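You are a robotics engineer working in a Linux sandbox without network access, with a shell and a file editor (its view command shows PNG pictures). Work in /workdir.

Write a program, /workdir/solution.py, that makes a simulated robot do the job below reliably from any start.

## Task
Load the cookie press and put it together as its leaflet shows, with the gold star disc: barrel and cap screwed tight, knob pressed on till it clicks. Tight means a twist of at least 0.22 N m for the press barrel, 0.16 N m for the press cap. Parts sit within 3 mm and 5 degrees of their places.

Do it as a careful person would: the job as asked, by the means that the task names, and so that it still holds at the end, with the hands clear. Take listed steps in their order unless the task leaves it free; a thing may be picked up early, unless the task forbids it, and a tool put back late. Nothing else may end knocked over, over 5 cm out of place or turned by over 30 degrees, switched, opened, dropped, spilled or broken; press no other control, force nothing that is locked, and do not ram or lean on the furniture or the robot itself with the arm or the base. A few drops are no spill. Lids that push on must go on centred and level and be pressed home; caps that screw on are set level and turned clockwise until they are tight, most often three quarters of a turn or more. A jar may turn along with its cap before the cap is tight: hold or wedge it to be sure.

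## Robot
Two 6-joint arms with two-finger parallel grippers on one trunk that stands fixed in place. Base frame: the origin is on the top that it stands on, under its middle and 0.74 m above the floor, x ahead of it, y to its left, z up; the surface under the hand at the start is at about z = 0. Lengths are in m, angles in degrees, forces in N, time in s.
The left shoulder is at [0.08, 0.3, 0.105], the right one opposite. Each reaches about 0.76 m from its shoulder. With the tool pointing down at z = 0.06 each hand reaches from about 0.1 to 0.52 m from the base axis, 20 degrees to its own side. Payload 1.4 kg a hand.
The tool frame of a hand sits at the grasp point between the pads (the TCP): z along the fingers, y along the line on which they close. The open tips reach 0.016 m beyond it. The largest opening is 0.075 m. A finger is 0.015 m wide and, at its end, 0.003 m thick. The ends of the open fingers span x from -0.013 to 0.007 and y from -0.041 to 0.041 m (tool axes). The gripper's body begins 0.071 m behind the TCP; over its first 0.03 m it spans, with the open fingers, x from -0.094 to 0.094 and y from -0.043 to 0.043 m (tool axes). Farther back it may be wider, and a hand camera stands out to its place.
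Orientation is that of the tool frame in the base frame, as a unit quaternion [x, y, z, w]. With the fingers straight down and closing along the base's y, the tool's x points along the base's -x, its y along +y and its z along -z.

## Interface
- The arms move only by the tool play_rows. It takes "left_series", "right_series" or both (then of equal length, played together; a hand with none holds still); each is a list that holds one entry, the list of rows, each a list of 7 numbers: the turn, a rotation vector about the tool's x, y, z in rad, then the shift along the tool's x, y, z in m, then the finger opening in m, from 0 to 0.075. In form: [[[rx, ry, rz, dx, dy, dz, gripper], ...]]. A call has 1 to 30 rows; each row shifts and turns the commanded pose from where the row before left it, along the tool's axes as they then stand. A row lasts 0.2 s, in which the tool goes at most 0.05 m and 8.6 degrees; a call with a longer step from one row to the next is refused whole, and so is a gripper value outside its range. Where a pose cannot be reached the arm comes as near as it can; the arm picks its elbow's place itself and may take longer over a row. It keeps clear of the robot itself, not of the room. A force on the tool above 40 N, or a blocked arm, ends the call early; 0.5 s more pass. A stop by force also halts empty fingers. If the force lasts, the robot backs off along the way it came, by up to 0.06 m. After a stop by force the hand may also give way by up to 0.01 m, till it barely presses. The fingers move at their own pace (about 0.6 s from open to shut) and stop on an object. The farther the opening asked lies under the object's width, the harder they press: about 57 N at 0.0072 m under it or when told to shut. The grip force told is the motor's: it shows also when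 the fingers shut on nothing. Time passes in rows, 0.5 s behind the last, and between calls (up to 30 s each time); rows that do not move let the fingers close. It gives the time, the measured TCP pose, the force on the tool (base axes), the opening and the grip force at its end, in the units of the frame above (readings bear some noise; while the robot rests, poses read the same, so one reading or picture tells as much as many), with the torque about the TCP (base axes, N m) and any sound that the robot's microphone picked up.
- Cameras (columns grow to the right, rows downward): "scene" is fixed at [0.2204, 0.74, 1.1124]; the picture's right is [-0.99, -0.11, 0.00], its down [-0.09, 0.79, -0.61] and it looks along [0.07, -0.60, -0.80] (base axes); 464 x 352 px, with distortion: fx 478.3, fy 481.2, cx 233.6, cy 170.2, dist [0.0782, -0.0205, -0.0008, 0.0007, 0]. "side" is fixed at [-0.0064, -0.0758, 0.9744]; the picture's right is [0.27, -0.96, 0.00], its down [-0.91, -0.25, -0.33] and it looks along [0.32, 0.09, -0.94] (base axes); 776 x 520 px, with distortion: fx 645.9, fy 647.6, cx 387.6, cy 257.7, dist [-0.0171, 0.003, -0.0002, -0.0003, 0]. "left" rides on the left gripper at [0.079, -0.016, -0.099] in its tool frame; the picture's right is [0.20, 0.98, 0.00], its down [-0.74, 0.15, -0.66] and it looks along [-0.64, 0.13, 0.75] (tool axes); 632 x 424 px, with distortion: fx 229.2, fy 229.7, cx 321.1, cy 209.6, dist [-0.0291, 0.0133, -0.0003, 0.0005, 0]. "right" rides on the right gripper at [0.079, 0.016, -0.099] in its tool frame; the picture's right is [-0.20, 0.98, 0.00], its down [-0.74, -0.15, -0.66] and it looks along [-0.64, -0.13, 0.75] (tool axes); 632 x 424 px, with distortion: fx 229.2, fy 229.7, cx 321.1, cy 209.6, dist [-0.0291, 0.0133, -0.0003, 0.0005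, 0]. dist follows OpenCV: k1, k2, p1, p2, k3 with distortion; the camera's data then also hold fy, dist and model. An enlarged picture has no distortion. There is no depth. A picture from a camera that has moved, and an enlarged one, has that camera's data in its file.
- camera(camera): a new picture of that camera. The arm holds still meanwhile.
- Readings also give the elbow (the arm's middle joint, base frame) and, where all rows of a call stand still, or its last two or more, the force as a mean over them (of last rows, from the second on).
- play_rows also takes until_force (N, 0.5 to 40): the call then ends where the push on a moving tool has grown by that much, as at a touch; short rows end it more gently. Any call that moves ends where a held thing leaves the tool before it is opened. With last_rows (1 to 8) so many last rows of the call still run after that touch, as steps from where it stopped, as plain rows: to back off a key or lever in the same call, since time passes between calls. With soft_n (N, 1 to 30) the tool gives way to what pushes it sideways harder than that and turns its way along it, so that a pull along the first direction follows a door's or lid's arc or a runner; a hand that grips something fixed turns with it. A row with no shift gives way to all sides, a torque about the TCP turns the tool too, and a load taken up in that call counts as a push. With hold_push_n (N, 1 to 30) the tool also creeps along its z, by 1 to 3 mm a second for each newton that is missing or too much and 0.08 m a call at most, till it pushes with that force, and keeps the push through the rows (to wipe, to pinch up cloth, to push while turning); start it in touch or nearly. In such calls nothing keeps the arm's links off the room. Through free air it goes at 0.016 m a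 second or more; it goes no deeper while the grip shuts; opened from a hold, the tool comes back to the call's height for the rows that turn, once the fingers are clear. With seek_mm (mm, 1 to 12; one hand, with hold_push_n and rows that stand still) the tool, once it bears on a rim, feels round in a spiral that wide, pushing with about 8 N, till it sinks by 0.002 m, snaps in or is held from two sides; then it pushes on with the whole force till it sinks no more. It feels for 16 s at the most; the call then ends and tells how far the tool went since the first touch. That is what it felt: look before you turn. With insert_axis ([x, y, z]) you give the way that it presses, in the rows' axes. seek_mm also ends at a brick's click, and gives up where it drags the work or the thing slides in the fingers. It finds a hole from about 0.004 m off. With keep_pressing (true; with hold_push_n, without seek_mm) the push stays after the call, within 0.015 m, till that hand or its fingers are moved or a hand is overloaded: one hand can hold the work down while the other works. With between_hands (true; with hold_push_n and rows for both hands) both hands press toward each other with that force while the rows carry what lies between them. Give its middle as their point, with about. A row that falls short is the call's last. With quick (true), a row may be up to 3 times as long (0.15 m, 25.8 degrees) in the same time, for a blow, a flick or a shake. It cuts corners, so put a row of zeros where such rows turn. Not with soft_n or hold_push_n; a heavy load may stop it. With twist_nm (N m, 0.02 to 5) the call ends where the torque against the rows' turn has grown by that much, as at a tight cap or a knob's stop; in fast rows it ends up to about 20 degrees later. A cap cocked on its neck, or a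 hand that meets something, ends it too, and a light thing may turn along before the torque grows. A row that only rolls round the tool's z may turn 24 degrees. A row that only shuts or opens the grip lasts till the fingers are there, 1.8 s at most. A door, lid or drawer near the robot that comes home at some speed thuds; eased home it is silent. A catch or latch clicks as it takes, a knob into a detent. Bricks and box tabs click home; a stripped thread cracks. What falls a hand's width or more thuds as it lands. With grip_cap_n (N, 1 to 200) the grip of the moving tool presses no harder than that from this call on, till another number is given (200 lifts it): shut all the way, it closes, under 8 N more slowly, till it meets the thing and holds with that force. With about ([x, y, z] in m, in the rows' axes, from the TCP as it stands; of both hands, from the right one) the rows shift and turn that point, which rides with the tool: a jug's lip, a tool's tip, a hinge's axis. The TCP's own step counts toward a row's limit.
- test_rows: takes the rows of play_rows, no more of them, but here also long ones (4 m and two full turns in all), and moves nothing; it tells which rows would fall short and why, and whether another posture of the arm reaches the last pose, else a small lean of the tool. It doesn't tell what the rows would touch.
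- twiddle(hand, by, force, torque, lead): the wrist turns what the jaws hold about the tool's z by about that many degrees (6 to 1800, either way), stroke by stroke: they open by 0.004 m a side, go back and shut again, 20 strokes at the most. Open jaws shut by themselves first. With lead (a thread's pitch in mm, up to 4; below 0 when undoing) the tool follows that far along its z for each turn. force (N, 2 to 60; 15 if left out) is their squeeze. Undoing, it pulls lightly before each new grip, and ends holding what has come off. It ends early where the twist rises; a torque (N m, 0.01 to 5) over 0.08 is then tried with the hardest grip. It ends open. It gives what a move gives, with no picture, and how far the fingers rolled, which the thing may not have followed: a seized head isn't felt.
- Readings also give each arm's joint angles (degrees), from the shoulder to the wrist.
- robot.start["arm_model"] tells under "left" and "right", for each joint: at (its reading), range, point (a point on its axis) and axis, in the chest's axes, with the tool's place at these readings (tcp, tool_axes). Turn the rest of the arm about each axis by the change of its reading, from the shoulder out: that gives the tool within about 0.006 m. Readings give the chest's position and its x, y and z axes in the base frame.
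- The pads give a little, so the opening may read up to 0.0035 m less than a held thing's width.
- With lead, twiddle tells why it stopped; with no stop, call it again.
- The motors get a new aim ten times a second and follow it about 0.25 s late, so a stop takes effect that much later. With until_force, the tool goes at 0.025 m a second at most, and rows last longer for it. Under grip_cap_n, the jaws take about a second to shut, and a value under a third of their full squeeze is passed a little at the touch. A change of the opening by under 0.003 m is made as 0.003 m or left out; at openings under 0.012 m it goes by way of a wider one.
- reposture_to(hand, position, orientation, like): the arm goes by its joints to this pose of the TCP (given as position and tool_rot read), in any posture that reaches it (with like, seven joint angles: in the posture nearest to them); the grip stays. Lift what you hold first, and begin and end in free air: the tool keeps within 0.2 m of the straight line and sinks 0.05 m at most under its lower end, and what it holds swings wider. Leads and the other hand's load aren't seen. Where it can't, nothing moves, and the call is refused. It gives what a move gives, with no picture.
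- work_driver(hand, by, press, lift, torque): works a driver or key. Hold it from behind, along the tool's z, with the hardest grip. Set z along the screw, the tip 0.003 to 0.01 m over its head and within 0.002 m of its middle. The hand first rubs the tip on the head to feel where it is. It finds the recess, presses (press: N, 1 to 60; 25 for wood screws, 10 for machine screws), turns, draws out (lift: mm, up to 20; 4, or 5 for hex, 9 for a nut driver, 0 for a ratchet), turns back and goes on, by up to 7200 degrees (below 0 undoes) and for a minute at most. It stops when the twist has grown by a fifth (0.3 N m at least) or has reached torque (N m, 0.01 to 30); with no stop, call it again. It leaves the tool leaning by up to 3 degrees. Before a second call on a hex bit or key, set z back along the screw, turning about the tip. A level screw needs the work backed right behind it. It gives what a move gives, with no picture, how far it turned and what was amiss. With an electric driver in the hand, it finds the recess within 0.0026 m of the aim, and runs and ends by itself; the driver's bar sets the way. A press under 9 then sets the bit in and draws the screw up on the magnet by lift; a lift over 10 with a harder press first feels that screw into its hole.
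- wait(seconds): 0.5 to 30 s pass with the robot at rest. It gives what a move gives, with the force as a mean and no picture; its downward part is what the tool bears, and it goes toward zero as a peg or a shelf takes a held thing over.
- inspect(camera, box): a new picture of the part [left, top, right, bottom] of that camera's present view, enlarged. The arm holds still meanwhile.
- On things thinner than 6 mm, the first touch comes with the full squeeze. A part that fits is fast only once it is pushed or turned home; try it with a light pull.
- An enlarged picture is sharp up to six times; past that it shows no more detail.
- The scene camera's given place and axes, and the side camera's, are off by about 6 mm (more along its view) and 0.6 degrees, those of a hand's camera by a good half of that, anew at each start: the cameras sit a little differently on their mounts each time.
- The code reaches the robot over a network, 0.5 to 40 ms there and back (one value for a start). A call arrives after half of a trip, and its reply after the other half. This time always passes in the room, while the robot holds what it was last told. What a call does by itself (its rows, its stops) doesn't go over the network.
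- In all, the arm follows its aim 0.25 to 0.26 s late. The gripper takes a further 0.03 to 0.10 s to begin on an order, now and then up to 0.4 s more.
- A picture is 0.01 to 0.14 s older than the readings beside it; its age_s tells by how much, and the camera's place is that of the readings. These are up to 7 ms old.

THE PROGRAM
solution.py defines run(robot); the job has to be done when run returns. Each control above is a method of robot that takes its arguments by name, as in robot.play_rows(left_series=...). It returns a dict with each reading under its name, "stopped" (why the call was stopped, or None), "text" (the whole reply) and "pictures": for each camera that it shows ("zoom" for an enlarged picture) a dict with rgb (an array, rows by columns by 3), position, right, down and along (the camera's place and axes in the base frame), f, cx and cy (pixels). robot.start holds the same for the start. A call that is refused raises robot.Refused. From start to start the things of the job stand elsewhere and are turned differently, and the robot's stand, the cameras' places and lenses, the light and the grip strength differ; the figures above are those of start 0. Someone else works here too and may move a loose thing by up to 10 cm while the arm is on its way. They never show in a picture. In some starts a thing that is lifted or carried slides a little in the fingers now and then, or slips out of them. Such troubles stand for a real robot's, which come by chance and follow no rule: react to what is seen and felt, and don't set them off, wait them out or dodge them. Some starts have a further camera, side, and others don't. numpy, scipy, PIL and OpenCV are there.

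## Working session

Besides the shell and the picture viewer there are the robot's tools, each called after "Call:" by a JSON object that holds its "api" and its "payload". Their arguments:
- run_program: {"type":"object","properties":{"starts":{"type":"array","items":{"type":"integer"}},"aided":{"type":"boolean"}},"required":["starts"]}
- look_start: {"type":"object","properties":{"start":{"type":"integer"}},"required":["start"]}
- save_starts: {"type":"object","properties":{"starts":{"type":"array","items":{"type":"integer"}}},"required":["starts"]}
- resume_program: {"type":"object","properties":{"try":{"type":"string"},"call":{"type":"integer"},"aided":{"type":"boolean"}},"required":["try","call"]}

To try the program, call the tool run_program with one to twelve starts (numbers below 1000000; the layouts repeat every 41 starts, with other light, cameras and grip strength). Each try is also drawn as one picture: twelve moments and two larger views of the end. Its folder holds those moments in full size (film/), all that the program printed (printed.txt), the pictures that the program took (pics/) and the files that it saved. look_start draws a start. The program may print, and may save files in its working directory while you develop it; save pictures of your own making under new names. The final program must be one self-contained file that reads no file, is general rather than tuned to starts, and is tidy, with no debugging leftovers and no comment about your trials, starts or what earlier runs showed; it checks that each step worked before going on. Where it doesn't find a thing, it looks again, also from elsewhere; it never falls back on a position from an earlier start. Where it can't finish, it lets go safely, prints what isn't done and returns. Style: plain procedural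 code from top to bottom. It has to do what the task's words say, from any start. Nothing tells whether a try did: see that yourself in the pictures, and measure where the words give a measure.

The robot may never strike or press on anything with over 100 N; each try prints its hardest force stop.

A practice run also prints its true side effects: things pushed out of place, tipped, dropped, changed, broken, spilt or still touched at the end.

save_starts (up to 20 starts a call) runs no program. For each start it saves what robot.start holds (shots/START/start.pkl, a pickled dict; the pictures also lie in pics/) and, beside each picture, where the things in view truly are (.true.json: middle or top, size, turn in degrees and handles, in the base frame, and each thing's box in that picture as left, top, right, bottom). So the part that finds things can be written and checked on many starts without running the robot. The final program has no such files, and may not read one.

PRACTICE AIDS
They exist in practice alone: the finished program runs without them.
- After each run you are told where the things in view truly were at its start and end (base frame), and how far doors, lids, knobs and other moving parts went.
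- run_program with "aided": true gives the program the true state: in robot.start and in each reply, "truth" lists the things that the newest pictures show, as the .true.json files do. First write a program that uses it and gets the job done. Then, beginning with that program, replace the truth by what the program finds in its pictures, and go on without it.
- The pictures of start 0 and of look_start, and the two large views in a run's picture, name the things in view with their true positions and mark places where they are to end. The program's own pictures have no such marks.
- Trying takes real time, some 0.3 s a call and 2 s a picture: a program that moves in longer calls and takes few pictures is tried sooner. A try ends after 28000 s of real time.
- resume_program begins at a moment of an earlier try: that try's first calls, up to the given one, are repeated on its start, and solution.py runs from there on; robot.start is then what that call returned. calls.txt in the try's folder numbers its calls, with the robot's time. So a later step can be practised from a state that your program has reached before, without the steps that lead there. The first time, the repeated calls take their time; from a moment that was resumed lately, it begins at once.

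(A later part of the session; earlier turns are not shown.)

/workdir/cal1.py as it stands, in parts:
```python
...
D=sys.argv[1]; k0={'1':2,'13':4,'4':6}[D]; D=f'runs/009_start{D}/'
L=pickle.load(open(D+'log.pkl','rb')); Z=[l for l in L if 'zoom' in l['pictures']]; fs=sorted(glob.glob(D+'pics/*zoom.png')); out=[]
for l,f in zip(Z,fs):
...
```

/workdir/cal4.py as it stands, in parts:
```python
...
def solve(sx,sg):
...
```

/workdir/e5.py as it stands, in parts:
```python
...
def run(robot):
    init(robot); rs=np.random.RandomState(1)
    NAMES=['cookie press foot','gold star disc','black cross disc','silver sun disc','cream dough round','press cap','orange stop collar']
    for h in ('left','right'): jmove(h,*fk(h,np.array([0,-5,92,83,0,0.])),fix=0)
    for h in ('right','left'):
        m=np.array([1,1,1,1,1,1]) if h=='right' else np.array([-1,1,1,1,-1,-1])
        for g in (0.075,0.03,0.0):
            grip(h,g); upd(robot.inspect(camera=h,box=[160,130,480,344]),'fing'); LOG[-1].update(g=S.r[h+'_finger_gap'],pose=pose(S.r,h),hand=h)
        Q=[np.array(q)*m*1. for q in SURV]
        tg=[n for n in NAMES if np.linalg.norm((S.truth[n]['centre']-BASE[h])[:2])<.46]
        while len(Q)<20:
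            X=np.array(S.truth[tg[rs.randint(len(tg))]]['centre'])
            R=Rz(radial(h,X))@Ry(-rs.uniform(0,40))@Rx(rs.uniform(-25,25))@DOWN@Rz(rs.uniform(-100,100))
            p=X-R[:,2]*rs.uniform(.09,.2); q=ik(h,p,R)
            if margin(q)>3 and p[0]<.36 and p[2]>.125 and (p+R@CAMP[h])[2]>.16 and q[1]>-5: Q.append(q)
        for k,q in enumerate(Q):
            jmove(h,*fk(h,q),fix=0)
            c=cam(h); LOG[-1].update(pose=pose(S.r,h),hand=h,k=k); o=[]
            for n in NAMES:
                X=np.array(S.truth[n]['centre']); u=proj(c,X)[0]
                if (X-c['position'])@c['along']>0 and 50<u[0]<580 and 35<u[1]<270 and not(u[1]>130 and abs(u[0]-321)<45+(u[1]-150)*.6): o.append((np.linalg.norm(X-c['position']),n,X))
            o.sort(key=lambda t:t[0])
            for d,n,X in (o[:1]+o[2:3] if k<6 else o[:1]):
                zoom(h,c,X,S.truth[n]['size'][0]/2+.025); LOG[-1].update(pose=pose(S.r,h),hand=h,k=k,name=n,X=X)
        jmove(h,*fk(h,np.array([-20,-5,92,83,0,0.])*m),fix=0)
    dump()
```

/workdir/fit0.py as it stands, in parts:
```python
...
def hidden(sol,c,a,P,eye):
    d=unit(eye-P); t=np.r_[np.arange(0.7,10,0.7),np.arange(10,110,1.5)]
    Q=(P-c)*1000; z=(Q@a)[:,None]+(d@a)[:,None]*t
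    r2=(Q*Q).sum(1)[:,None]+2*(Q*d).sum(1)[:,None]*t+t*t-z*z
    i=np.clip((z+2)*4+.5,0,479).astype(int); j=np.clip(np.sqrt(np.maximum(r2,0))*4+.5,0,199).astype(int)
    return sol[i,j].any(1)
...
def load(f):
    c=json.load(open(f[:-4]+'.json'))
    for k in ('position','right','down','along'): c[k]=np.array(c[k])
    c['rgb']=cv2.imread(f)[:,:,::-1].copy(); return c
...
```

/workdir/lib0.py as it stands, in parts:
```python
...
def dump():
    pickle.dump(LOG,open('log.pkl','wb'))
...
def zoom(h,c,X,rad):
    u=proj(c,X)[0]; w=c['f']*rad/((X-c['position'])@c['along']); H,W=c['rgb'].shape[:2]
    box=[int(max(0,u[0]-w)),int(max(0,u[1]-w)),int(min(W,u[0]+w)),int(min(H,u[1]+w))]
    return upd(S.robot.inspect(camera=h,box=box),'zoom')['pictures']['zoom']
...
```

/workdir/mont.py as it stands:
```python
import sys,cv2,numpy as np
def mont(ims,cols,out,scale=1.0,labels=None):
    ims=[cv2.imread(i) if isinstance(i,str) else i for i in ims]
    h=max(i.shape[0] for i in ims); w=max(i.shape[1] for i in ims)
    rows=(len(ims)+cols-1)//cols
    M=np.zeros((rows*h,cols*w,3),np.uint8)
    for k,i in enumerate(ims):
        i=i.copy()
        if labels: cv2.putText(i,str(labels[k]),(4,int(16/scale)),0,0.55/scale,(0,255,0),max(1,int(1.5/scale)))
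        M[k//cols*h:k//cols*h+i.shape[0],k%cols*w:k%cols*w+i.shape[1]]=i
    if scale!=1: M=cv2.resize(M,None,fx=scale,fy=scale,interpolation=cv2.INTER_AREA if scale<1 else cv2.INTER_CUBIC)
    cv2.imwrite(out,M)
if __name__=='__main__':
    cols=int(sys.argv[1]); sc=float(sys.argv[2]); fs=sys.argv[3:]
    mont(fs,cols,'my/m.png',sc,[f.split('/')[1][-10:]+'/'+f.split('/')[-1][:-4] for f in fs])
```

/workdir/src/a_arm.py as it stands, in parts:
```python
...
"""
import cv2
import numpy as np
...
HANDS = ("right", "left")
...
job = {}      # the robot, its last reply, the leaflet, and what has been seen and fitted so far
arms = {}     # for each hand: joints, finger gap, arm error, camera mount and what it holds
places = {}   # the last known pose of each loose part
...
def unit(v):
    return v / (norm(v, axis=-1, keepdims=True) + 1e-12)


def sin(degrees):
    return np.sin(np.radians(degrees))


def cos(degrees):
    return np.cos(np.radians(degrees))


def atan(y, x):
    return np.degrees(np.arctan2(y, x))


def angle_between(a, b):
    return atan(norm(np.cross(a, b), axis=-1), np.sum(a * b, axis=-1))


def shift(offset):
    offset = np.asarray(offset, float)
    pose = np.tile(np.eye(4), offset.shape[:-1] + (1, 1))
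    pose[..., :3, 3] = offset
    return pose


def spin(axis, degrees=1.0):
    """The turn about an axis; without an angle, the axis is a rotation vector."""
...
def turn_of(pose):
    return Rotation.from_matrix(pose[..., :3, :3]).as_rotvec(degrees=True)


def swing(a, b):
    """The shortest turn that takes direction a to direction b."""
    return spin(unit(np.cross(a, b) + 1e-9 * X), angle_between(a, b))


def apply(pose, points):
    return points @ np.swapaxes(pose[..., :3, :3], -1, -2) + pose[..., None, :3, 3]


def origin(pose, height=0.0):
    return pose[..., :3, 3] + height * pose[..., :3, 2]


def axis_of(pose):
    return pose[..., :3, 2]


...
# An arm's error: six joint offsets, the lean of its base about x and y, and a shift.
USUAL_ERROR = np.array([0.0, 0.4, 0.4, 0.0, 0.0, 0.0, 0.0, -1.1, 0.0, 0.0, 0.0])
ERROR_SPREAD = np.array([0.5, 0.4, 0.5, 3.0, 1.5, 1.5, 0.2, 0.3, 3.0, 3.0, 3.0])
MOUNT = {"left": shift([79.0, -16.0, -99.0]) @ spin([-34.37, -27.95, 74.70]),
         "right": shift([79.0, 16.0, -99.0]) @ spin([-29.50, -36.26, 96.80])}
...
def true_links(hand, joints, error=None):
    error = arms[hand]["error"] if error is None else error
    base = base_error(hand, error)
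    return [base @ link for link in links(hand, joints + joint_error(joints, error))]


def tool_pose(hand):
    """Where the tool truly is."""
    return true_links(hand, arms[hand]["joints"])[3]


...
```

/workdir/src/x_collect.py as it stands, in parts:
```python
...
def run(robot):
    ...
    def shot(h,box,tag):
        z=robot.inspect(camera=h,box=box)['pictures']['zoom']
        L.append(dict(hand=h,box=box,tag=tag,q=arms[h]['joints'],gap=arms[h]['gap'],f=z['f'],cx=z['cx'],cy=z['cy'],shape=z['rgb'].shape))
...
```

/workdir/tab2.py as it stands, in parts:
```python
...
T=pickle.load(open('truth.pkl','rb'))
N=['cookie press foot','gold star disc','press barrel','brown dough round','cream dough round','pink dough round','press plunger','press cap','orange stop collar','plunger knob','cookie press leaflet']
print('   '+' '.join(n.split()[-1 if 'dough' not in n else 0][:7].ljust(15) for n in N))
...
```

```bash
cd /workdir && cat > src/b_sight.py <<'E'


# ---------------------------------------------------------------- the parts

# Sections through the round parts: radius, height, and whether that corner shows as an edge.
DISC = [(0, 0, 0), (22.8, 0, 1), (22.8, 4, 1), (0, 4, 0)]
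DOUGH = [(0, 0, 0), (17.6, 0, 1), (19.5, 2, 1), (19.5, 22, 1), (17.6, 24, 1), (0, 24, 0)]
SECTIONS = {
    "foot": [(36, 0, 0), (40, 0, 1), (40, 2.9, 0), (41, 2.9, 1), (41, 7, 1), (29.8, 21.5, 0),
             (29.45, 34, 1), (25.95, 34, 1), (24.6, 32.6, 1), (24.6, 20, 1), (18.9, 20, 1),
             (18.9, 15.8, 1)],
    "gold disc": DISC, "silver disc": DISC, "black disc": DISC,
    "barrel": [(20.7, 0, 1), (23.8, 0, 1), (23.8, 11.3, 1), (26.5, 11.5, 1), (26.5, 22, 1),
               (23.5, 22, 1), (23.5, 93, 0), (23.8, 93, 1), (23.8, 105, 1), (22, 105, 1),
               (20.7, 103.7, 1)],
    "brown dough": DOUGH, "cream dough": DOUGH, "pink dough": DOUGH,
    "plunger": [(0, 0, 0), (20, 0, 1), (20, 10.2, 1), (5.5, 10.2, 1), (5.5, 72, 1),
                (3.75, 72, 0), (3.75, 83, 1), (0, 83, 0)],
    "cap": [(24, 0, 1), (27.8, 0, 0), (28.45, 0.6, 1), (28.45, 15.2, 1), (27.8, 16, 1),
            (7.6, 16, 1), (6.06, 14.5, 1), (6.06, 11.8, 1), (24, 11.8, 0)],
    "collar": [(7.6, 0, 1), (12.3, 0, 1), (13, 0.7, 1), (13, 13.3, 1), (12.3, 14, 1),
               (7.6, 14, 1), (6.1, 12.5, 1), (6.1, 1.5, 1)],
    "knob": [(4.1, 0, 1), (11, 0, 1), (11, 10.7, 1), (19, 15.5, 1), (19, 25, 1), (15, 28, 0),
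             (8, 29.5, 0), (0, 30, 0), (0, 12, 0), (4.1, 12, 0)],
}
RADIUS = {name: max(r for r, z, edge in corners) for name, corners in SECTIONS.items()}
LENGTH = {name: max(z for r, z, edge in corners) for name, corners in SECTIONS.items()}

# The edges of a finger that the hand's camera sees, in the tool frame with y from the pad.
FINGER = np.array([(7.2, 21.9, -49.4), (7.4, 6.4, -12.8), (6.9, 1.9, 14.3), (6.2, -0.6, 14.6),
                   (-5.5, -0.8, 13.3), (-45.7, 1.4, -31.0)])


def alone(name):
    """A shape lists parts on one axis, each with the height at which it begins."""
    return ((name, 0.0),)


def extent(shape):
    """The lowest and the highest point of a shape on its axis, and its radius."""
    return (min(height for name, height in shape),
            max(height + LENGTH[name] for name, height in shape),
            max(RADIUS[name] for name, height in shape))


def lowest_point(name, poses):
    corners = np.array(SECTIONS[name])
    upward = axis_of(poses)[..., 2:]
    drop = corners[:, 1] * upward - corners[:, 0] * np.sqrt(np.maximum(1 - upward ** 2, 0))
    return origin(poses)[..., 2] + drop.min(axis=-1)


@lru_cache(maxsize=50)
def solid_of(shape):
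    """The inside of a shape, as a map over height and radius in quarters of a mm."""
    solid = np.zeros((1000, 200), np.uint8)
    for name, height in shape:
        corners = np.array(SECTIONS[name])[:, :2] + [0, height + 2]
        cv2.fillPoly(solid, [np.int32(corners * 64)], 1, shift=4)
    return cv2.erode(solid, np.ones((3, 3), np.uint8)) > 0


@lru_cache(maxsize=3000)
def contour(shape, out, up, step):
    """Points on a shape's rims and sides as seen from (out, 0, up): place, direction, visible."""
    samples = []
    for name, height in shape:
        corners = np.array(SECTIONS[name], float) + [0, height, 0]
        for (r, z, edge), (dr, dz, _) in zip(corners, np.roll(corners, -1, axis=0) - corners):
            count = max(8, int(2 * np.pi * r / step)) if edge else 0
            for turn in (np.arange(count) + 0.5) * 360 / max(count, 1):
                samples.append((r, z, turn, 0, 1, 0, 1))
            if dz > 0.5 and r > 0:
                graze = (dz * r + dr * (up - z)) / (dz * max(out, 1e-3))
                turn = np.degrees(np.arccos(np.clip(graze, -1, 1)))
                count = max(1, int(np.hypot(dr, dz) / step))
                samples += [(r + share * dr, z + share * dz, sign * turn, dr, 0, dz, abs(graze) < 1)
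                            for share in (np.arange(count) + 0.5) / count for sign in (1, -1)]
    r, z, turn, dr, around, dz, visible = np.array(samples).T
    c, s = cos(turn), sin(turn)
    points = np.c_[r * c, r * s, z]
    directions = unit(np.c_[dr * c - around * s, dr * s + around * c, dz])
    steps = np.r_[np.arange(0.7, 10, 0.7), np.arange(10, 110, 1.5)]
    rays = points[:, None] + unit([out, 0, up] - points)[:, None] * steps[:, None]
    row = np.clip(4 * rays[..., 2] + 8.5, 0, 999).astype(int)
    column = np.clip(4 * norm(rays[..., :2], axis=-1) + 0.5, 0, 199).astype(int)
    return points, directions, (visible > 0) & ~solid_of(shape)[row, column].any(axis=1)


def facing(poses, eye):
    """The same poses, rolled about their axes so that x points to the eye's side."""
    seen = origin(inv(poses) @ eye)
    return poses @ spin(Z, atan(seen[..., 1], seen[..., 0])), norm(seen[..., :2], axis=-1), seen[..., 2]


# ---------------------------------------------------------------- pictures

WHOLE_VIEW = (0, 0, 632, 424)
FOCAL, CENTRE = 229.0, np.array([321.0, 210.0])
DIRECTIONS = 12


def eye_pose(hand):
    return tool_pose(hand) @ arms[hand]["mount"]


def project(picture, points):
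    seen = apply(inv(picture["eye"]), points)
    return picture["centre"] + picture["focal"] * seen[..., :2] / np.maximum(seen[..., 2:], 1)


def pixel_values(image, pixels, outside):
    column, row = np.moveaxis(np.rint(pixels).astype(int), -1, 0)
    inside = (column >= 0) & (row >= 0) & (column < image.shape[1]) & (row < image.shape[0])
    return np.where(inside, image[row * inside, column * inside], outside)


def cover(picture, points):
    """Mark what lies behind the hull of these points as hidden."""
    hull = cv2.convexHull(np.int32(np.clip(project(picture, points), -9999, 9999)))
    cv2.fillConvexPoly(picture["open"], hull, 0)
    cv2.polylines(picture["open"], [hull], True, 0, int(picture["focal"] / 100) + 2)


def take_picture(hand, box=WHOLE_VIEW):
    shot = job["robot"].inspect(camera=hand, box=[int(side) for side in box])["pictures"]["zoom"]
    rgb = np.float32(shot["rgb"])
    picture = {"hand": hand, "rgb": rgb, "tone": np.sqrt(rgb + 8), "eye": eye_pose(hand),
               "focal": shot["f"], "centre": np.array([shot["cx"], shot["cy"]]),
               "open": np.ones(rgb.shape[:2], np.uint8)}
    tool, half = tool_pose(hand), arms[hand]["gap"] / 2
    for side in (1, -1):
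        for piece in ([*FINGER[1:5], (7.4, 0, -13), (-30, 6, -13), (-30, 0, -13)],
                      [*FINGER[:2], (7.4, 0, -13), (7, 0, -58), (-30, 6, -13), (-30, 0, -13),
                       (-94, 0, -58), (-94, 20, -58)]):
            cover(picture, apply(tool, (np.array(piece) + half * Y) * [1, side, 1]))
    cover(picture, apply(tool, np.array([(x, y, z) for x in (8, -94) for y in (-46, 46)
                                         for z in (-58, -90)])))
    return picture


def close_up(hand, point, radius):
    """An enlarged picture of a ball about this point, or None where that is out of view."""
    seen = apply(inv(eye_pose(hand)), point[None])[0]
    middle = CENTRE + FOCAL * seen[:2] / max(seen[2], 1)
    if np.any(middle < 0) or np.any(middle > WHOLE_VIEW[2:]):
        return None
    half = max(FOCAL * radius * norm(seen) / seen[2] ** 2, 32)
    return take_picture(hand, np.clip(np.r_[middle - half, middle + half], 0, WHOLE_VIEW[2:] * 2))


def edge_distances(picture):
    """For each direction, a map of the distance to the nearest edge that runs that way."""
    if "distances" not in picture:
        tone = cv2.GaussianBlur(picture["tone"], (0, 0), 0.8 + picture["focal"] / 2000)
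        slope = cv2.Sobel(tone, -1, 1, 0) + 1j * cv2.Sobel(tone, -1, 0, 1)
        slope = 100 * np.sqrt((slope ** 2).sum(axis=2))
        faint = max(40, 2.5 * np.median(abs(slope)))
        edges = cv2.Canny(np.int16(slope.real), np.int16(slope.imag), faint, 1.6 * faint,
                          L2gradient=True) > 0
        way = (np.angle(slope) / np.pi + 0.5) * DIRECTIONS
        maps = []
        for k in range(DIRECTIONS):
            along = abs((way - k + DIRECTIONS / 2) % DIRECTIONS - DIRECTIONS / 2) < 1.3
            maps.append(cv2.distanceTransform(np.uint8(~(edges & along)), cv2.DIST_L2, 3))
        picture["distances"] = np.where(picture["open"] > 0, np.minimum(maps, 999), np.nan)
    return picture["distances"]


def edge_support(picture, points, directions, width):
    """How well the picture bears out an edge at each point: 0 to 1, NaN where it is hidden."""
    maps = edge_distances(picture)
    pixels = project(picture, points)
    step = project(picture, points + 0.5 * directions) - pixels
    way = np.rint(np.arctan2(step[..., 1], step[..., 0]) / np.pi * DIRECTIONS).astype(int)
    column, row = np.moveaxis(np.rint(pixels).astype(int), -1, 0)
    inside = (column >= 0) & (row >= 0) & (column < maps.shape[2]) & (row < maps.shape[1])
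    distance = np.where(inside, maps[way % DIRECTIONS, row * inside, column * inside], np.nan)
    return 1 / (1 + (distance / width) ** 2)


def rate_poses(picture, shape, poses, width, step):
    """The share of a shape's contour that shows in the picture, for many poses at once."""
    low, high, radius = extent(shape)
    middle = (low + high) / 2
    poses, out, up = facing(poses, picture["eye"])
    away = 1.3 ** round(np.log(np.median(np.hypot(out, up - middle))) / np.log(1.3))
    rises, which = np.unique(4 * np.rint(atan(up - middle, out) / 4), return_inverse=True)
    ratings = np.zeros(len(poses))
    for k, rise in enumerate(rises):
        points, directions, visible = contour(shape, away * cos(rise), middle + away * sin(rise), step)
        group = poses[which == k]
        support = edge_support(picture, apply(group, points[visible]),
                               directions[visible] @ np.swapaxes(group[:, :3, :3], 1, 2), width)
        ratings[which == k] = np.nan_to_num(support, nan=0.35).mean(axis=1)
    return ratings


def scatter(poses, pivot, count, distance, angle):
    """Random poses about these, turned about the point at the pivot's height on their axes."""
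    poses = np.repeat(poses.reshape(-1, 4, 4), count, axis=0)
    noise = job["random"].normal(size=(2, len(poses), 3))
    noise[:, ::count] = 0
    return (shift(noise[0] * distance) @ poses @ shift(pivot * Z) @ spin(noise[1] * angle)
            @ shift(-pivot * Z))


def edge_equations(picture, points, directions, pivot, width):
    """Normal equations for the shift and turn that bring these edges onto the picture's."""
    pixels = project(picture, points)
    along = unit(project(picture, points + 0.1 * directions) - pixels)
    across = np.c_[-along[:, 1], along[:, 0]]
    blur = round(max(0.9, width / 4), 1)
    if blur not in picture:
        picture[blur] = cv2.GaussianBlur(picture["tone"], (0, 0), blur)
    pace = max(0.5, blur / 2)
    reach = int((2.5 * width + 1) / pace) + 2
    offsets = pace * np.arange(-reach, reach + 1)
    tones = 0
    for aside in (-1.5 * blur, 0, 1.5 * blur):
        grid = np.float32((pixels + aside * along)[:, None] + offsets[:, None] * across[:, None])
        tones += cv2.remap(picture[blur], grid, None, cv2.INTER_LINEAR, None, cv2.BORDER_REPLICATE)
    contrast = norm(tones[:, 2:] - tones[:, :-2], axis=2) * blur / pace / 2.4
    before, here, after = contrast[:, :-2], contrast[:, 1:-1], contrast[:, 2:]
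    offsets = offsets[2:-2] + pace / 2 * (before - after) / np.minimum(before - 2 * here + after, -1e-6)
    weights = ((here > before) & (here >= after)) * here ** 2 / (here ** 2 + 0.25)
    weights = weights * np.exp(-0.5 * (offsets / width) ** 2)
    best = np.arange(len(points)), weights.argmax(axis=1)
    in_view = pixel_values(picture["open"], pixels, 0)
    weight, offset = weights[best] * in_view, offsets[best] * (weights[best] > 0)
    pull = np.stack([((project(picture, points + 0.1 * way) - pixels) * across).sum(axis=1) * 10
                     for way in (X, Y, Z)], axis=1)
    slopes = np.c_[pull, np.radians(np.cross(points - pivot, pull))]
    trust = weight / max(width, 2.0) ** 2
    return (slopes.T * trust) @ slopes, slopes.T @ (trust * offset), weight.sum(), in_view.sum()


def polish(picture, shape, pose, expected, spread, widths=(3, 2, 1.2, 1.2)):
    """Fit a shape to the picture's edges; spread tells how far it may lie from what is expected."""
    low, high, radius = extent(shape)
    middle = (low + high) / 2
    prior = np.diag(1 / np.repeat(spread, 3) ** 2)
    for width in widths:
        pose, out, up = facing(pose, picture["eye"])
        points, directions, visible = contour(shape, out, up, min(1.5, radius / 14))
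        for _ in range(3):
            pivot = origin(pose, middle)
            matrix, vector, weight, in_view = edge_equations(
                picture, apply(pose, points[visible]), directions[visible] @ pose[:3, :3].T, pivot, width)
            astray = np.r_[pivot - origin(expected, middle), turn_of(swing(axis_of(expected), axis_of(pose)))]
            roll = np.r_[0, 0, 0, axis_of(pose)]
            step = np.linalg.solve(matrix + prior + 1e3 * np.outer(roll, roll), vector - prior @ astray)
            pose = shift(pivot + step[:3]) @ spin(step[3:]) @ shift(-pivot) @ pose
    return pose, weight / max(in_view, 0.6 * visible.sum())


def fit_shape(picture, shape, guesses, spread):
    """The pose near these guesses that best explains the picture, and its rating from 0 to 1."""
    low, high, radius = extent(shape)
    middle = (low + high) / 2
    guesses = guesses.reshape(-1, 4, 4)
    scale = picture["focal"] / max(apply(inv(picture["eye"]), origin(guesses, middle))[0, 2], 30)
    size = np.hypot(radius, high - middle)
    distance, angle = spread
    poses = scatter(guesses, middle, 1500 // len(guesses), distance, angle)
    for _ in range(7):
        slack = max(distance, np.radians(angle) * size / 2)
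        ratings = rate_poses(picture, shape, poses, max(1.2, slack * scale / 4), round(size / 7))
        poses = poses[np.argsort(-ratings)[:20]]
        best = poses[[0, 4, 12]]
        distance, angle = 0.6 * distance, 0.65 * angle
        poses = scatter(poses, middle, 30, distance, angle)
    if len(guesses) == 1:
        fits = [polish(picture, shape, pose, guesses[0], spread) for pose in (*best, guesses[0])]
    else:
        fits = [polish(picture, shape, pose, pose, spread) for pose in best]
    return max(fits, key=lambda fit: fit[1])


def calibrate_mount(hand):
    """Find how the camera sits on the hand from the outlines of the fingers."""
    views = []
    for opening in (75, 30, 0):
        set_fingers(hand, opening)
        picture = take_picture(hand, (160, 130, 480, 344))
        picture["open"][:] = 1
        points, directions = [], []
        for side in (1, -1):
            corners = (FINGER + arms[hand]["gap"] / 2 * Y) * [1, side, 1]
            for k, count in enumerate((16, 12, 2, 4 * (opening > 60), 16 * (opening > 15))):
                run = corners[k + 1] - corners[k]
                points += [corners[k] + (share + 0.5) / count * run for share in range(count)]
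                directions += [unit(run)] * count
        views.append((picture, np.array(points), np.array(directions)))
    prior = np.diag(1 / np.repeat([2.0, 0.2], 3) ** 2)
    pivot, mount, astray = origin(MOUNT[hand]), MOUNT[hand], np.zeros(6)
    for width in np.repeat([16, 12, 8, 5, 3, 2, 1.2], 3):
        matrix, vector = prior.copy(), -prior @ astray
        for picture, points, directions in views:
            picture["eye"] = mount
            equations = edge_equations(picture, points, directions, pivot, width)
            matrix, vector = matrix + equations[0], vector - equations[1]
        astray += np.linalg.solve(matrix, vector)
        mount = shift(pivot + astray[:3]) @ spin(astray[3:]) @ shift(-pivot) @ MOUNT[hand]
    arms[hand]["mount"] = mount
E
sed -i 's/^import cv2$/from functools import lru_cache\n\nimport cv2/' src/a_arm.py
cat > off.py <<'E'
# offline harness: fake robot that serves pictures from a collected survey
import os; os.environ['OMP_NUM_THREADS']='1'; os.environ['OPENBLAS_NUM_THREADS']='1'
import pickle,glob,sys,time,re
for f in sorted(glob.glob('/workdir/src/[a-w]_*.py')): exec(compile(open(f).read(),f,'exec'))
from mont import mont
cv2.setNumThreads(1)
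np.set_printoptions(precision=2,suppress=True,linewidth=200)
TRUTH=pickle.load(open('/workdir/truth.pkl','rb'))
TRUTH[7]['plunger knob']=TRUTH[7].get('plunger knob')
TRUTH[23]['cookie press leaflet']=dict(centre=[.502,-.195,.133],yaw=-91,tilt=0)
TN={'foot':'cookie press foot','gold disc':'gold star disc','silver disc':'silver sun disc','black disc':'black cross disc','barrel':'press barrel','brown dough':'brown dough round','cream dough':'cream dough round','pink dough':'pink dough round','plunger':'press plunger','cap':'press cap','collar':'orange stop collar','knob':'plunger knob'}
DATA={int(re.findall(r'start(\d+)',d)[0]):d for d in glob.glob('/workdir/runs/01[01]_start*/')}
class Fake:
    def __init__(s,n):
        s.L=pickle.load(open(DATA[n]+'log.pkl','rb')); s.F=sorted(glob.glob(DATA[n]+'pics/*zoom.png')); s.n=0
    def at(s,h,tag):
        s.i=[i for i,l in enumerate(s.L) if l['hand']==h and l['tag']==tag][0]; l=s.L[s.i]; arms[h].update(joints=l['q'],gap=l['gap']); s.mos=None
    def fing(s,h,g):
        s.i=[i for i,l in enumerate(s.L) if l['hand']==h and l['tag']=='fing'][(75,30,0).index(g)]; l=s.L[s.i]; arms[h].update(joints=l['q'],gap=l['gap'])
    def im(s,i): return cv2.imread(s.F[i])[:,:,::-1]
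    def warp(s,i,f,cx,cy,size):
        l=s.L[i]; k=f/l['f']; M=np.array([[k,0,cx-k*l['cx']],[0,k,cy-k*l['cy']]])
        im=np.float32(s.im(i)); return cv2.warpAffine(im,M,size,flags=cv2.INTER_CUBIC,borderMode=cv2.BORDER_REPLICATE),cv2.warpAffine(np.ones(im.shape[:2],np.float32),M,size,borderValue=0)
    def inspect(s,camera,box):
        l=s.L[s.i]; s.n+=1
        if list(box)==l['box']: return {'pictures':{'zoom':dict(rgb=s.im(s.i),f=l['f'],cx=l['cx'],cy=l['cy'])}}
        if s.mos is None:
            g=(450,642,416,(1264,842)); w,_=s.warp(s.i,*g); acc=w*1e-3; ws=1e-3
            for k in range(1,5):
                t,m=s.warp(s.i+k,*g); m=m[...,None]; t=t*((w*m).sum((0,1))/(t*m).sum((0,1))); acc=acc+t*m; ws=ws+m
            s.mos=acc/ws
        w,h=box[2]-box[0],box[3]-box[1]; k=min(632/w,424/h,3.5); f=229*k; cx=(321-box[0])*k; cy=(210-box[1])*k; z=f/450
        im=cv2.warpAffine(s.mos,np.array([[z,0,cx-z*642],[0,z,cy-z*416]]),(int(w*k),int(h*k)),flags=cv2.INTER_CUBIC,borderMode=cv2.BORDER_REPLICATE)
        return {'pictures':{'zoom':dict(rgb=np.uint8(np.clip(im,0,255)),f=f,cx=cx,cy=cy)}}
def set_fingers(h,g,force=0): job['robot'].fing(h,g)
def begin(n):
    job.clear(); places.clear(); job.update(robot=Fake(n),random=np.random.default_rng(0),sightings=[],leaflet=None)
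    for h in HANDS: arms[h]=dict(opening=75,error=USUAL_ERROR.copy(),mount=MOUNT[h],held=None)
    for h in HANDS: calibrate_mount(h)
def draw(pic,shape,pose,im=None,col=(0,255,0)):
    im=np.uint8(pic['rgb'][:,:,::-1]).copy() if im is None else im
    pose,out,up=facing(pose,pic['eye']); P,T,v=contour(shape,out,up,2.0)
    for p in project(pic,apply(pose,P[v])):
        if abs(p).max()<5000: cv2.circle(im,(int(p[0]*16),int(p[1]*16)),12,col,-1,cv2.LINE_AA,4)
    return im
def tmid(n,name):
    t=TRUTH[n].get(TN[name]); return None if t is None else np.array(t['centre'])*1000
E
cat > t1.py <<'E'
exec(open('/workdir/off.py').read())
ims=[];lab=[]
for n in sorted(DATA):
    t=time.time(); begin(n); print(n,[np.r_[origin(arms[h]['mount'])-origin(MOUNT[h]),turn_of(arms[h]['mount']@inv(MOUNT[h]))] for h in HANDS],round(time.time()-t,1))
begin(5); h='right'; job['robot'].at(h,('wide',0)); w=take_picture(h)
im=np.uint8(w['rgb'][:,:,::-1]*(.5+.5*w['open'][...,None])); e=(np.nanmin(np.nan_to_num(edge_distances(w),nan=9),0)==0); im2=im.copy(); im2[e]=255
mont([im,im2],2,'my/m.png',1.3)
E
python3 t1.py
```

```text
0 [array([-1.82, -1.12, -0.41,  0.11, -0.1 , -0.07]), array([-0.58,  0.64, -2.82,  0.09, -0.17, -0.15])] 0.3
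1 [array([-0.87,  2.15, -0.61,  0.09, -0.08, -0.11]), array([-2.94, -1.71,  5.48,  0.13, -0.11,  0.03])] 0.3
3 [array([-1.96, -1.71,  2.43,  0.01, -0.03, -0.19]), array([-7.51,  1.36,  3.4 ,  0.1 , -0.14,  0.06])] 0.2
5 [array([ 3.12,  3.71, -4.62, -0.05, -0.14, -0.15]), array([ 0.5 , -1.71, -2.62,  0.06, -0.04,  0.04])] 0.3
7 [array([-2.48, -1.05, -2.93, -0.05, -0.17, -0.14]), array([-2.06,  1.64,  7.77, -0.03,  0.02,  0.16])] 0.2
9 [array([ 1.54,  1.09,  0.27, -0.12, -0.08, -0.17]), array([-5.44,  1.77, -0.22, -0.09, -0.3 ,  0.12])] 0.2
13 [array([ 0.54, -3.2 ,  4.38,  0.2 ,  0.1 , -0.23]), array([-2.23,  2.46,  2.66, -0.07,  0.02,  0.22])] 0.2
16 [array([-2.67, -1.29,  2.73, -0.04, -0.13, -0.07]), array([ 3.2 , -0.71,  0.54, -0.02,  0.02,  0.12])] 0.3
19 [array([ 3.81,  0.55, -1.96, -0.14, -0.02, -0.11]), array([-8.65,  1.84,  4.64,  0.04, -0.03,  0.06])] 0.3
23 [array([-3.64, -2.44,  0.12,  0.02,  0.02,  0.03]), array([-3.02, -2.21,  2.51,  0.14, -0.21,  0.02])] 0.3
25 [array([-2.85,  3.84,  3.89, -0.11, -0.02, -0.06]), array([-1.45,  5.38,  0.94, -0.02, -0.1 ,  0.05])] 0.3
30 [array([ 1.63,  1.83, -6.54, -0.02, -0.  ,  0.05]), array([ 3.69,  0.43, -0.48, -0.01,  0.21,  0.06])] 0.3
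```

View /workdir/my/m.png

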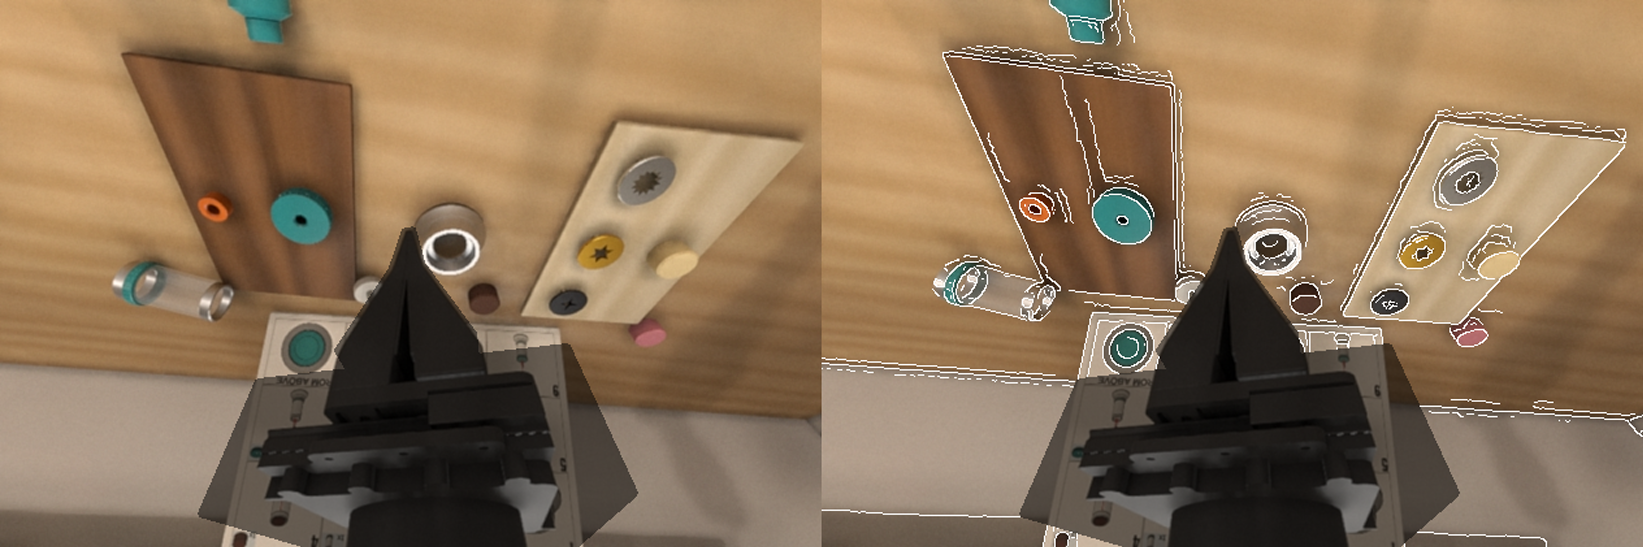

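```bash
cd /workdir && python3 - <<'E'
s=open('src/b_sight.py').read()
old=s[s.index('    prior = np.diag(1 / np.repeat([2.0, 0.2], 3) ** 2)'):]
new='''    offsets = np.zeros((1, 3))
    for spread in (5, 2.5, 1.2, 0.6):
        offsets = np.repeat(offsets, 3000 // len(offsets), axis=0)
        offsets = offsets + spread * job["random"].normal(size=offsets.shape)
        support = sum(np.nansum(edge_support(picture, points - offsets[:, None], directions, 1 + spread),
                                axis=1) for picture, points, directions in views)
        offsets = offsets[np.argsort(-support)[:20]]
    prior = np.diag(1 / np.repeat([3.5, 0.3], 3) ** 2)
    pivot, astray = origin(MOUNT[hand]), np.r_[offsets[0], 0, 0, 0]
    for width in np.repeat([4, 2, 1.2], 4):
        arms[hand]["mount"] = shift(pivot + astray[:3]) @ spin(astray[3:]) @ shift(-pivot) @ MOUNT[hand]
        matrix, vector = prior.copy(), -prior @ astray
        for picture, points, directions in views:
            picture["eye"] = arms[hand]["mount"]
            equations = edge_equations(picture, points, directions, pivot, width)
            matrix, vector = matrix + equations[0], vector - equations[1]
        astray += np.linalg.solve(matrix, vector)
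'''
s=s.replace(old,new).replace('''        picture["open"][:] = 1
''','''        picture["open"][:], picture["eye"] = 1, MOUNT[hand]
''')
s=s.replace('''    cover(picture, apply(tool, np.array([(x, y, z) for x in (8, -94) for y in (-46, 46)
                                         for z in (-58, -90)])))
''','''    cover(picture, apply(tool, np.array([(x, y, z) for x in (2, -94) for y in (-44, 44)
                                         for z in (-66, -90)])))
''')
open('src/b_sight.py','w').write(s)
E
cat > src/c_find.py <<'E'


# ---------------------------------------------------------------- finding things

# Heights at which parts stand upright until they are taken: on the table, on pegs, on the board.
STANDS_AT = {"foot": 0, "gold disc": 18, "silver disc": 18, "black disc": 18, "cap": 10, "collar": 10}


def note_sighting(hand, name, pose):
    job["sightings"].append((hand, name, arms[hand]["joints"], inv(tool_pose(hand)) @ pose))


def sighted_poses(errors):
    hands, names, joints, seen = (np.array(column) for column in zip(*job["sightings"]))
    for hand, error in zip(HANDS, errors):
        mine = hands == hand
        if mine.any():
            seen[mine] = true_links(hand, joints[mine], error)[3] @ seen[mine]
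    return names, seen


def calibration_misfit(deviations):
    """How far the sightings disagree with each other and with the heights that parts stand at."""
    names, poses = sighted_poses(USUAL_ERROR + ERROR_SPREAD * deviations.reshape(2, -1))
    ranges = np.array([norm(origin(seen) - origin(MOUNT[hand])) for hand, _, _, seen in job["sightings"]])
    misfit = []
    for name in set(names):
        mine, noise = poses[names == name], (ranges[names == name, None] / 220) ** 2
        middles = origin(mine, LENGTH[name] / 2)
        misfit.append((middles - (middles / noise ** 2).sum(axis=0) / (1 / noise ** 2).sum()) / noise)
        if name in STANDS_AT:
            misfit.append((origin(mine)[:, 2:] - STANDS_AT[name]) / noise)
            misfit.append(axis_of(mine)[:, :2] * 120 / noise)
    misfit = np.concatenate([np.ravel(piece) for piece in misfit])
    return np.r_[np.sign(misfit) * np.sqrt(4 * np.log1p(misfit ** 2 / 4)), deviations]


def calibrate_arms():
    """Fit both arms' errors to all sightings so far."""
    deviations = np.ravel([(arms[hand]["error"] - USUAL_ERROR) / ERROR_SPREAD for hand in HANDS])
    deviations = least_squares(calibration_misfit, deviations, max_nfev=25, ftol=1e-4).x
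    for hand, row in zip(HANDS, deviations.reshape(2, -1)):
        arms[hand]["error"] = USUAL_ERROR + ERROR_SPREAD * row
E
cat > t2.py <<'E'
exec(open('/workdir/off.py').read())
OUT={}
for n in [int(a) for a in sys.argv[2:]]:
    t=time.time(); begin(n); R=job['robot']
    for rep in range(2):
        job['sightings']=[]; sc=[]
        for h in HANDS:
            for k in (range(5) if rep else (0,1)):
                R.at(h,('wide',k)); w=take_picture(h)
                for name in STANDS_AT:
                    m=tmid(n,name); u=project(w,m[None])
                    if not pixel_values(cv2.erode(w['open'],np.ones((21,21)),borderValue=0),u,0)[0] or norm(m-origin(w['eye']))>430: continue
                    p=close_up(h,m,RADIUS[name]+(12 if rep else 35)); g=shift(m-Z*LENGTH[name]/2)
                    pose,s=fit_shape(p,alone(name),g,(3,1.5) if rep else (12,4)); sc.append(round(s,2))
                    if s>.5: note_sighting(h,name,pose)
        calibrate_arms()
    names,poses=sighted_poses([arms[h]['error'] for h in HANDS])
    d=np.array([origin(p,LENGTH[a]/2)-tmid(n,a) for a,p in zip(names,poses)])
    print(n,len(names),len(sc),'score',np.percentile(sc,[10,50]),'mean',d.mean(0),'mad',np.median(abs(d-d.mean(0)),0)*1.48,'ax',np.median(abs(np.degrees(axis_of(poses)[:,:2])),0)*1.48,round(time.time()-t)); print('   ',arms['right']['error'],arms['left']['error'],flush=True)
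    OUT[n]={h:dict(error=arms[h]['error'],mount=arms[h]['mount']) for h in HANDS}
pickle.dump(OUT,open(f'my/cal_{sys.argv[1]}.pk','wb'))
E
(python3 t2.py a 0 1 3 5 7 9 > my/o1 2>&1 & python3 t2.py b 13 16 19 23 25 30 > my/o2 2>&1; wait); cat my/o1 my/o2
```

```text
Traceback (most recent call last):
  File "/workdir/t2.py", line 14, in <module>
    pose,s=fit_shape(p,alone(name),g,(3,1.5) if rep else (12,4)); sc.append(round(s,2))
           ~~~~~~~~~^^^^^^^^^^^^^^^^^^^^^^^^^^^^^^^^^^^^^^^^^^^^
  File "/workdir/src/b_sight.py", line 274, in fit_shape
    fits = [polish(picture, shape, pose, guesses[0], spread) for pose in (*best, guesses[0])]
            ~~~~~~^^^^^^^^^^^^^^^^^^^^^^^^^^^^^^^^^^^^^^^^^^
  File "/workdir/src/b_sight.py", line 245, in polish
    points, directions, visible = contour(shape, out, up, min(1.5, radius / 14))
                                  ~~~~~~~^^^^^^^^^^^^^^^^^^^^^^^^^^^^^^^^^^^^^^^
TypeError: unhashable type: 'numpy.ndarray'
Traceback (most recent call last):
  File "/workdir/t2.py", line 14, in <module>
    pose,s=fit_shape(p,alone(name),g,(3,1.5) if rep else (12,4)); sc.append(round(s,2))
           ~~~~~~~~~^^^^^^^^^^^^^^^^^^^^^^^^^^^^^^^^^^^^^^^^^^^^
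  File "/workdir/src/b_sight.py", line 274, in fit_shape
    fits = [polish(picture, shape, pose, guesses[0], spread) for pose in (*best, guesses[0])]
            ~~~~~~^^^^^^^^^^^^^^^^^^^^^^^^^^^^^^^^^^^^^^^^^^
  File "/workdir/src/b_sight.py", line 245, in polish
    points, directions, visible = contour(shape, out, up, min(1.5, radius / 14))
                                  ~~~~~~~^^^^^^^^^^^^^^^^^^^^^^^^^^^^^^^^^^^^^^^
TypeError: unhashable type: 'numpy.ndarray'
```

```bash
cd /workdir && sed -i 's/contour(shape, out, up, min(1.5, radius \/ 14))/contour(shape, float(out), float(up), min(1.5, radius \/ 14))/' src/b_sight.py
(python3 t2.py a 0 1 3 5 7 9 > my/o1 2>&1 & python3 t2.py b 13 16 19 23 25 30 > my/o2 2>&1; wait); cat my/o1 my/o2
```

```text
0 23 23 score [0.65 0.77] mean [ 1.74 -0.82 -0.12] mad [0.96 0.68 0.83] ax [0.79 0.48] 14
    [-0.    0.52  0.43 -0.18  0.43  3.29  0.   -1.05  0.98 -0.34  2.51] [-0.29  0.53  0.39  1.13 -3.25  3.05  0.06 -1.06 -0.98  0.34  3.51]
1 21 21 score [0.71 0.74] mean [ 1.2   0.6  -0.24] mad [1.59 0.53 0.73] ax [0.55 0.43] 13
    [ 0.18  0.54  0.44  3.41  0.96 -0.42  0.07 -1.09 -0.7  -0.11  2.88] [ 0.02  0.4   0.32 -3.41 -0.22  0.01 -0.04 -1.03  0.7   0.11  2.46]
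3 21 21 score [0.68 0.77] mean [ 0.4  -0.2   0.04] mad [0.69 0.53 1.07] ax [0.35 0.35] 13
    [-0.01  0.47  0.32 -1.74 -0.63  3.05  0.08 -0.95 -0.46  0.86  2.85] [ 0.12  0.72  0.46  1.8   1.23 -0.6   0.05 -1.    0.46 -0.86  2.93]
5 23 23 score [0.65 0.74] mean [ 1.27  0.35 -0.  ] mad [0.98 0.85 0.83] ax [0.43 0.31] 14
    [ 0.16  0.25  0.35  4.77 -0.17 -1.22  0.08 -1.08  0.16  0.62  2.49] [-0.21  0.55  0.42 -0.32 -0.33  1.68 -0.01 -0.95 -0.16 -0.62  2.44]
7 21 21 score [0.63 0.73] mean [ 0.83  0.78 -0.12] mad [1.32 0.71 1.51] ax [0.65 0.6 ] 13
    [ 0.13  0.33  0.34 -1.29  1.42 -2.05  0.1  -1.16 -0.77 -0.32  2.75] [ 0.09  0.38  0.39 -1.4  -0.9  -3.21 -0.05 -0.99  0.77  0.32  2.33]
9 21 21 score [0.73 0.77] mean [ 2.11 -0.02 -0.09] mad [0.7  1.01 0.68] ax [0.47 0.54] 14
    [-0.21  0.47  0.35  0.37 -0.89  3.44 -0.03 -1.06  0.98  0.92  2.3 ] [-0.05  0.39  0.38  0.71 -1.31  1.2  -0.12 -1.14 -0.98 -0.92  3.58]
13 22 22 score [0.73 0.79] mean [ 0.56 -0.61 -0.06] mad [1.73 0.81 0.96] ax [0.5  0.47] 14
    [-0.14  0.57  0.46  2.62 -1.86  0.83  0.   -0.99  1.39  0.51  2.34] [-0.27  0.58  0.41  2.89 -1.54  0.41 -0.02 -0.99 -1.39 -0.51  2.21]
16 19 19 score [0.67 0.76] mean [ 0.63  0.23 -0.08] mad [0.54 0.54 0.64] ax [0.53 0.52] 12
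    [-0.14  0.41  0.41  1.12 -0.62 -1.34  0.09 -1.03  0.24  0.55  1.92] [ 0.07  0.46  0.44  1.51 -0.06 -0.63 -0.07 -0.88 -0.24 -0.55  2.7 ]
19 25 25 score [0.67 0.73] mean [ 0.58 -0.16 -0.08] mad [0.97 0.98 0.75] ax [0.51 0.43] 14
    [-0.08  0.33  0.37  4.28 -1.05  0.31  0.2  -0.78 -0.51 -0.19  3.1 ] [ 0.22  0.35  0.41  0.82  0.98 -1.82 -0.1  -0.9   0.51  0.19  1.55]
23 20 20 score [0.68 0.78] mean [ 0.65  0.56 -0.24] mad [1.19 0.92 1.43] ax [0.35 0.37] 13
    [ 0.12  0.45  0.36  2.36  0.12  0.07  0.04 -1.22 -0.73 -0.35  2.71] [ 0.1   0.35  0.37 -0.4   0.25  1.5  -0.08 -1.03  0.73  0.35  1.57]
25 22 22 score [0.69 0.74] mean [ 1.94 -0.02 -0.28] mad [1.52 0.77 0.93] ax [0.52 0.63] 13
    [ 0.06  0.44  0.38  0.12  1.04  0.02  0.08 -1.07 -0.22  0.19  1.85] [-0.    0.35  0.39  3.23  0.62  3.88 -0.05 -1.13  0.22 -0.19  1.57]
30 26 26 score [0.64 0.7 ] mean [-0.01 -0.61  0.03] mad [1.32 0.76 1.28] ax [0.61 0.5 ] 15
    [-0.08  0.43  0.34  2.88 -1.24 -1.99  0.01 -1.07 -0.2   1.19  2.13] [ 0.13  0.64  0.34 -0.74  1.4  -0.3  -0.02 -0.95  0.2  -1.19  2.35]
```

```bash
cd /workdir && sed -i 's/USUAL_ERROR = np.array(\[0.0, 0.4, 0.4, 0.0, 0.0, 0.0, 0.0, -1.1, 0.0, 0.0, 0.0\])/USUAL_ERROR = np.array([0.0, 0.45, 0.4, 0.0, 0.0, 0.0, 0.0, -1.0, 0.0, 0.0, 3.0])/' src/a_arm.py
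cat > t3.py <<'E'
exec(open('/workdir/off.py').read())
CAL={**pickle.load(open('my/cal_a.pk','rb')),**pickle.load(open('my/cal_b.pk','rb'))}
POSE={}; ims=[]; lab=[]
for n in [int(a) for a in sys.argv[2:]]:
    begin(n); R=job['robot']; rs=job['random']
    for h in HANDS: arms[h].update(CAL[n][h])
    if n==7: TRUTH[7]['plunger knob']=None
    for name in TN:
        m=tmid(n,name)
        if m is None: continue
        V=[]
        for h in HANDS:
            for k in range(5):
                R.at(h,('wide',k)); w=take_picture(h); u=project(w,m[None])
                if pixel_values(cv2.erode(w['open'],np.ones((45,45)),borderValue=0),u,0)[0]: V.append((norm(m-origin(w['eye'])),h,k))
        if not V: print(n,name,'no view'); continue
        d,h,k=min(V); R.at(h,('wide',k)); p=close_up(h,m,np.hypot(RADIUS[name],LENGTH[name]/2)+10)
        t=TRUTH[n][TN[name]]['tilt']; g=shift(m)@spin(Z,np.arange(36)*10.)@spin(Y,t)@shift(-Z*LENGTH[name]/2)
        pose,s=fit_shape(p,alone(name),g,(2,3)); POSE[n,name]=pose,s
        e=origin(pose,LENGTH[name]/2)-m; dt=angle_between(axis_of(pose),Z)-t
        if s<.6 or norm(e)>4 or abs(dt)>4:
            print(n,name,round(s,2),e,round(dt,1),len(V),round(d)); ims.append(cv2.resize(draw(p,alone(name),pose),(300,300))); lab.append(f'{n} {name} {s:.2f}')
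pickle.dump(POSE,open(f'my/pose_{sys.argv[1]}.pk','wb')); mont(ims,6,f'my/m{sys.argv[1]}.png',1,lab)
E
(python3 t3.py a 0 1 3 5 7 9 > my/o1 2>&1 & python3 t3.py b 13 16 19 23 25 30 > my/o2 2>&1; wait); cat my/o1 my/o2; python3 -c "
from mont import mont
mont(['my/ma.png','my/mb.png'],1,'my/m.png',.8)"
```

```text
0 silver disc 0.84 [ 0.66 -2.39 -1.41] 5.6 5 245
Traceback (most recent call last):
  File "/workdir/t3.py", line 22, in <module>
    print(n,name,round(s,2),e,round(dt,1),len(V),round(d)); ims.append(cv2.resize(draw(p,alone(name),pose),(300,300))); lab.append(f'{n} {name} {s:.2f}')
                                                                                  ~~~~^^^^^^^^^^^^^^^^^^^^
  File "<string>", line 42, in draw
TypeError: unhashable type: 'numpy.ndarray'
13 plunger 0.84 [ 1.79  2.16 -3.64] 0.4 7 235
Traceback (most recent call last):
  File "/workdir/t3.py", line 22, in <module>
    print(n,name,round(s,2),e,round(dt,1),len(V),round(d)); ims.append(cv2.resize(draw(p,alone(name),pose),(300,300))); lab.append(f'{n} {name} {s:.2f}')
                                                                                  ~~~~^^^^^^^^^^^^^^^^^^^^
  File "<string>", line 42, in draw
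TypeError: unhashable type: 'numpy.ndarray'[ WARN:0@0.006] global loadsave.cpp:275 findDecoder imread_('my/ma.png'): can't open/read file: check file path/integrity
[ WARN:0@0.006] global loadsave.cpp:275 findDecoder imread_('my/mb.png'): can't open/read file: check file path/integrity
Traceback (most recent call last):
  File "<string>", line 3, in <module>
    mont(['my/ma.png','my/mb.png'],1,'my/m.png',.8)
    ~~~~^^^^^^^^^^^^^^^^^^^^^^^^^^^^^^^^^^^^^^^^^^^
  File "/workdir/mont.py", line 4, in mont
    h=max(i.shape[0] for i in ims); w=max(i.shape[1] for i in ims)
  File "/workdir/mont.py", line 4, in <genexpr>
    h=max(i.shape[0] for i in ims); w=max(i.shape[1] for i in ims)
          ^^^^^^^
AttributeError: 'NoneType' object has no attribute 'shape'
```

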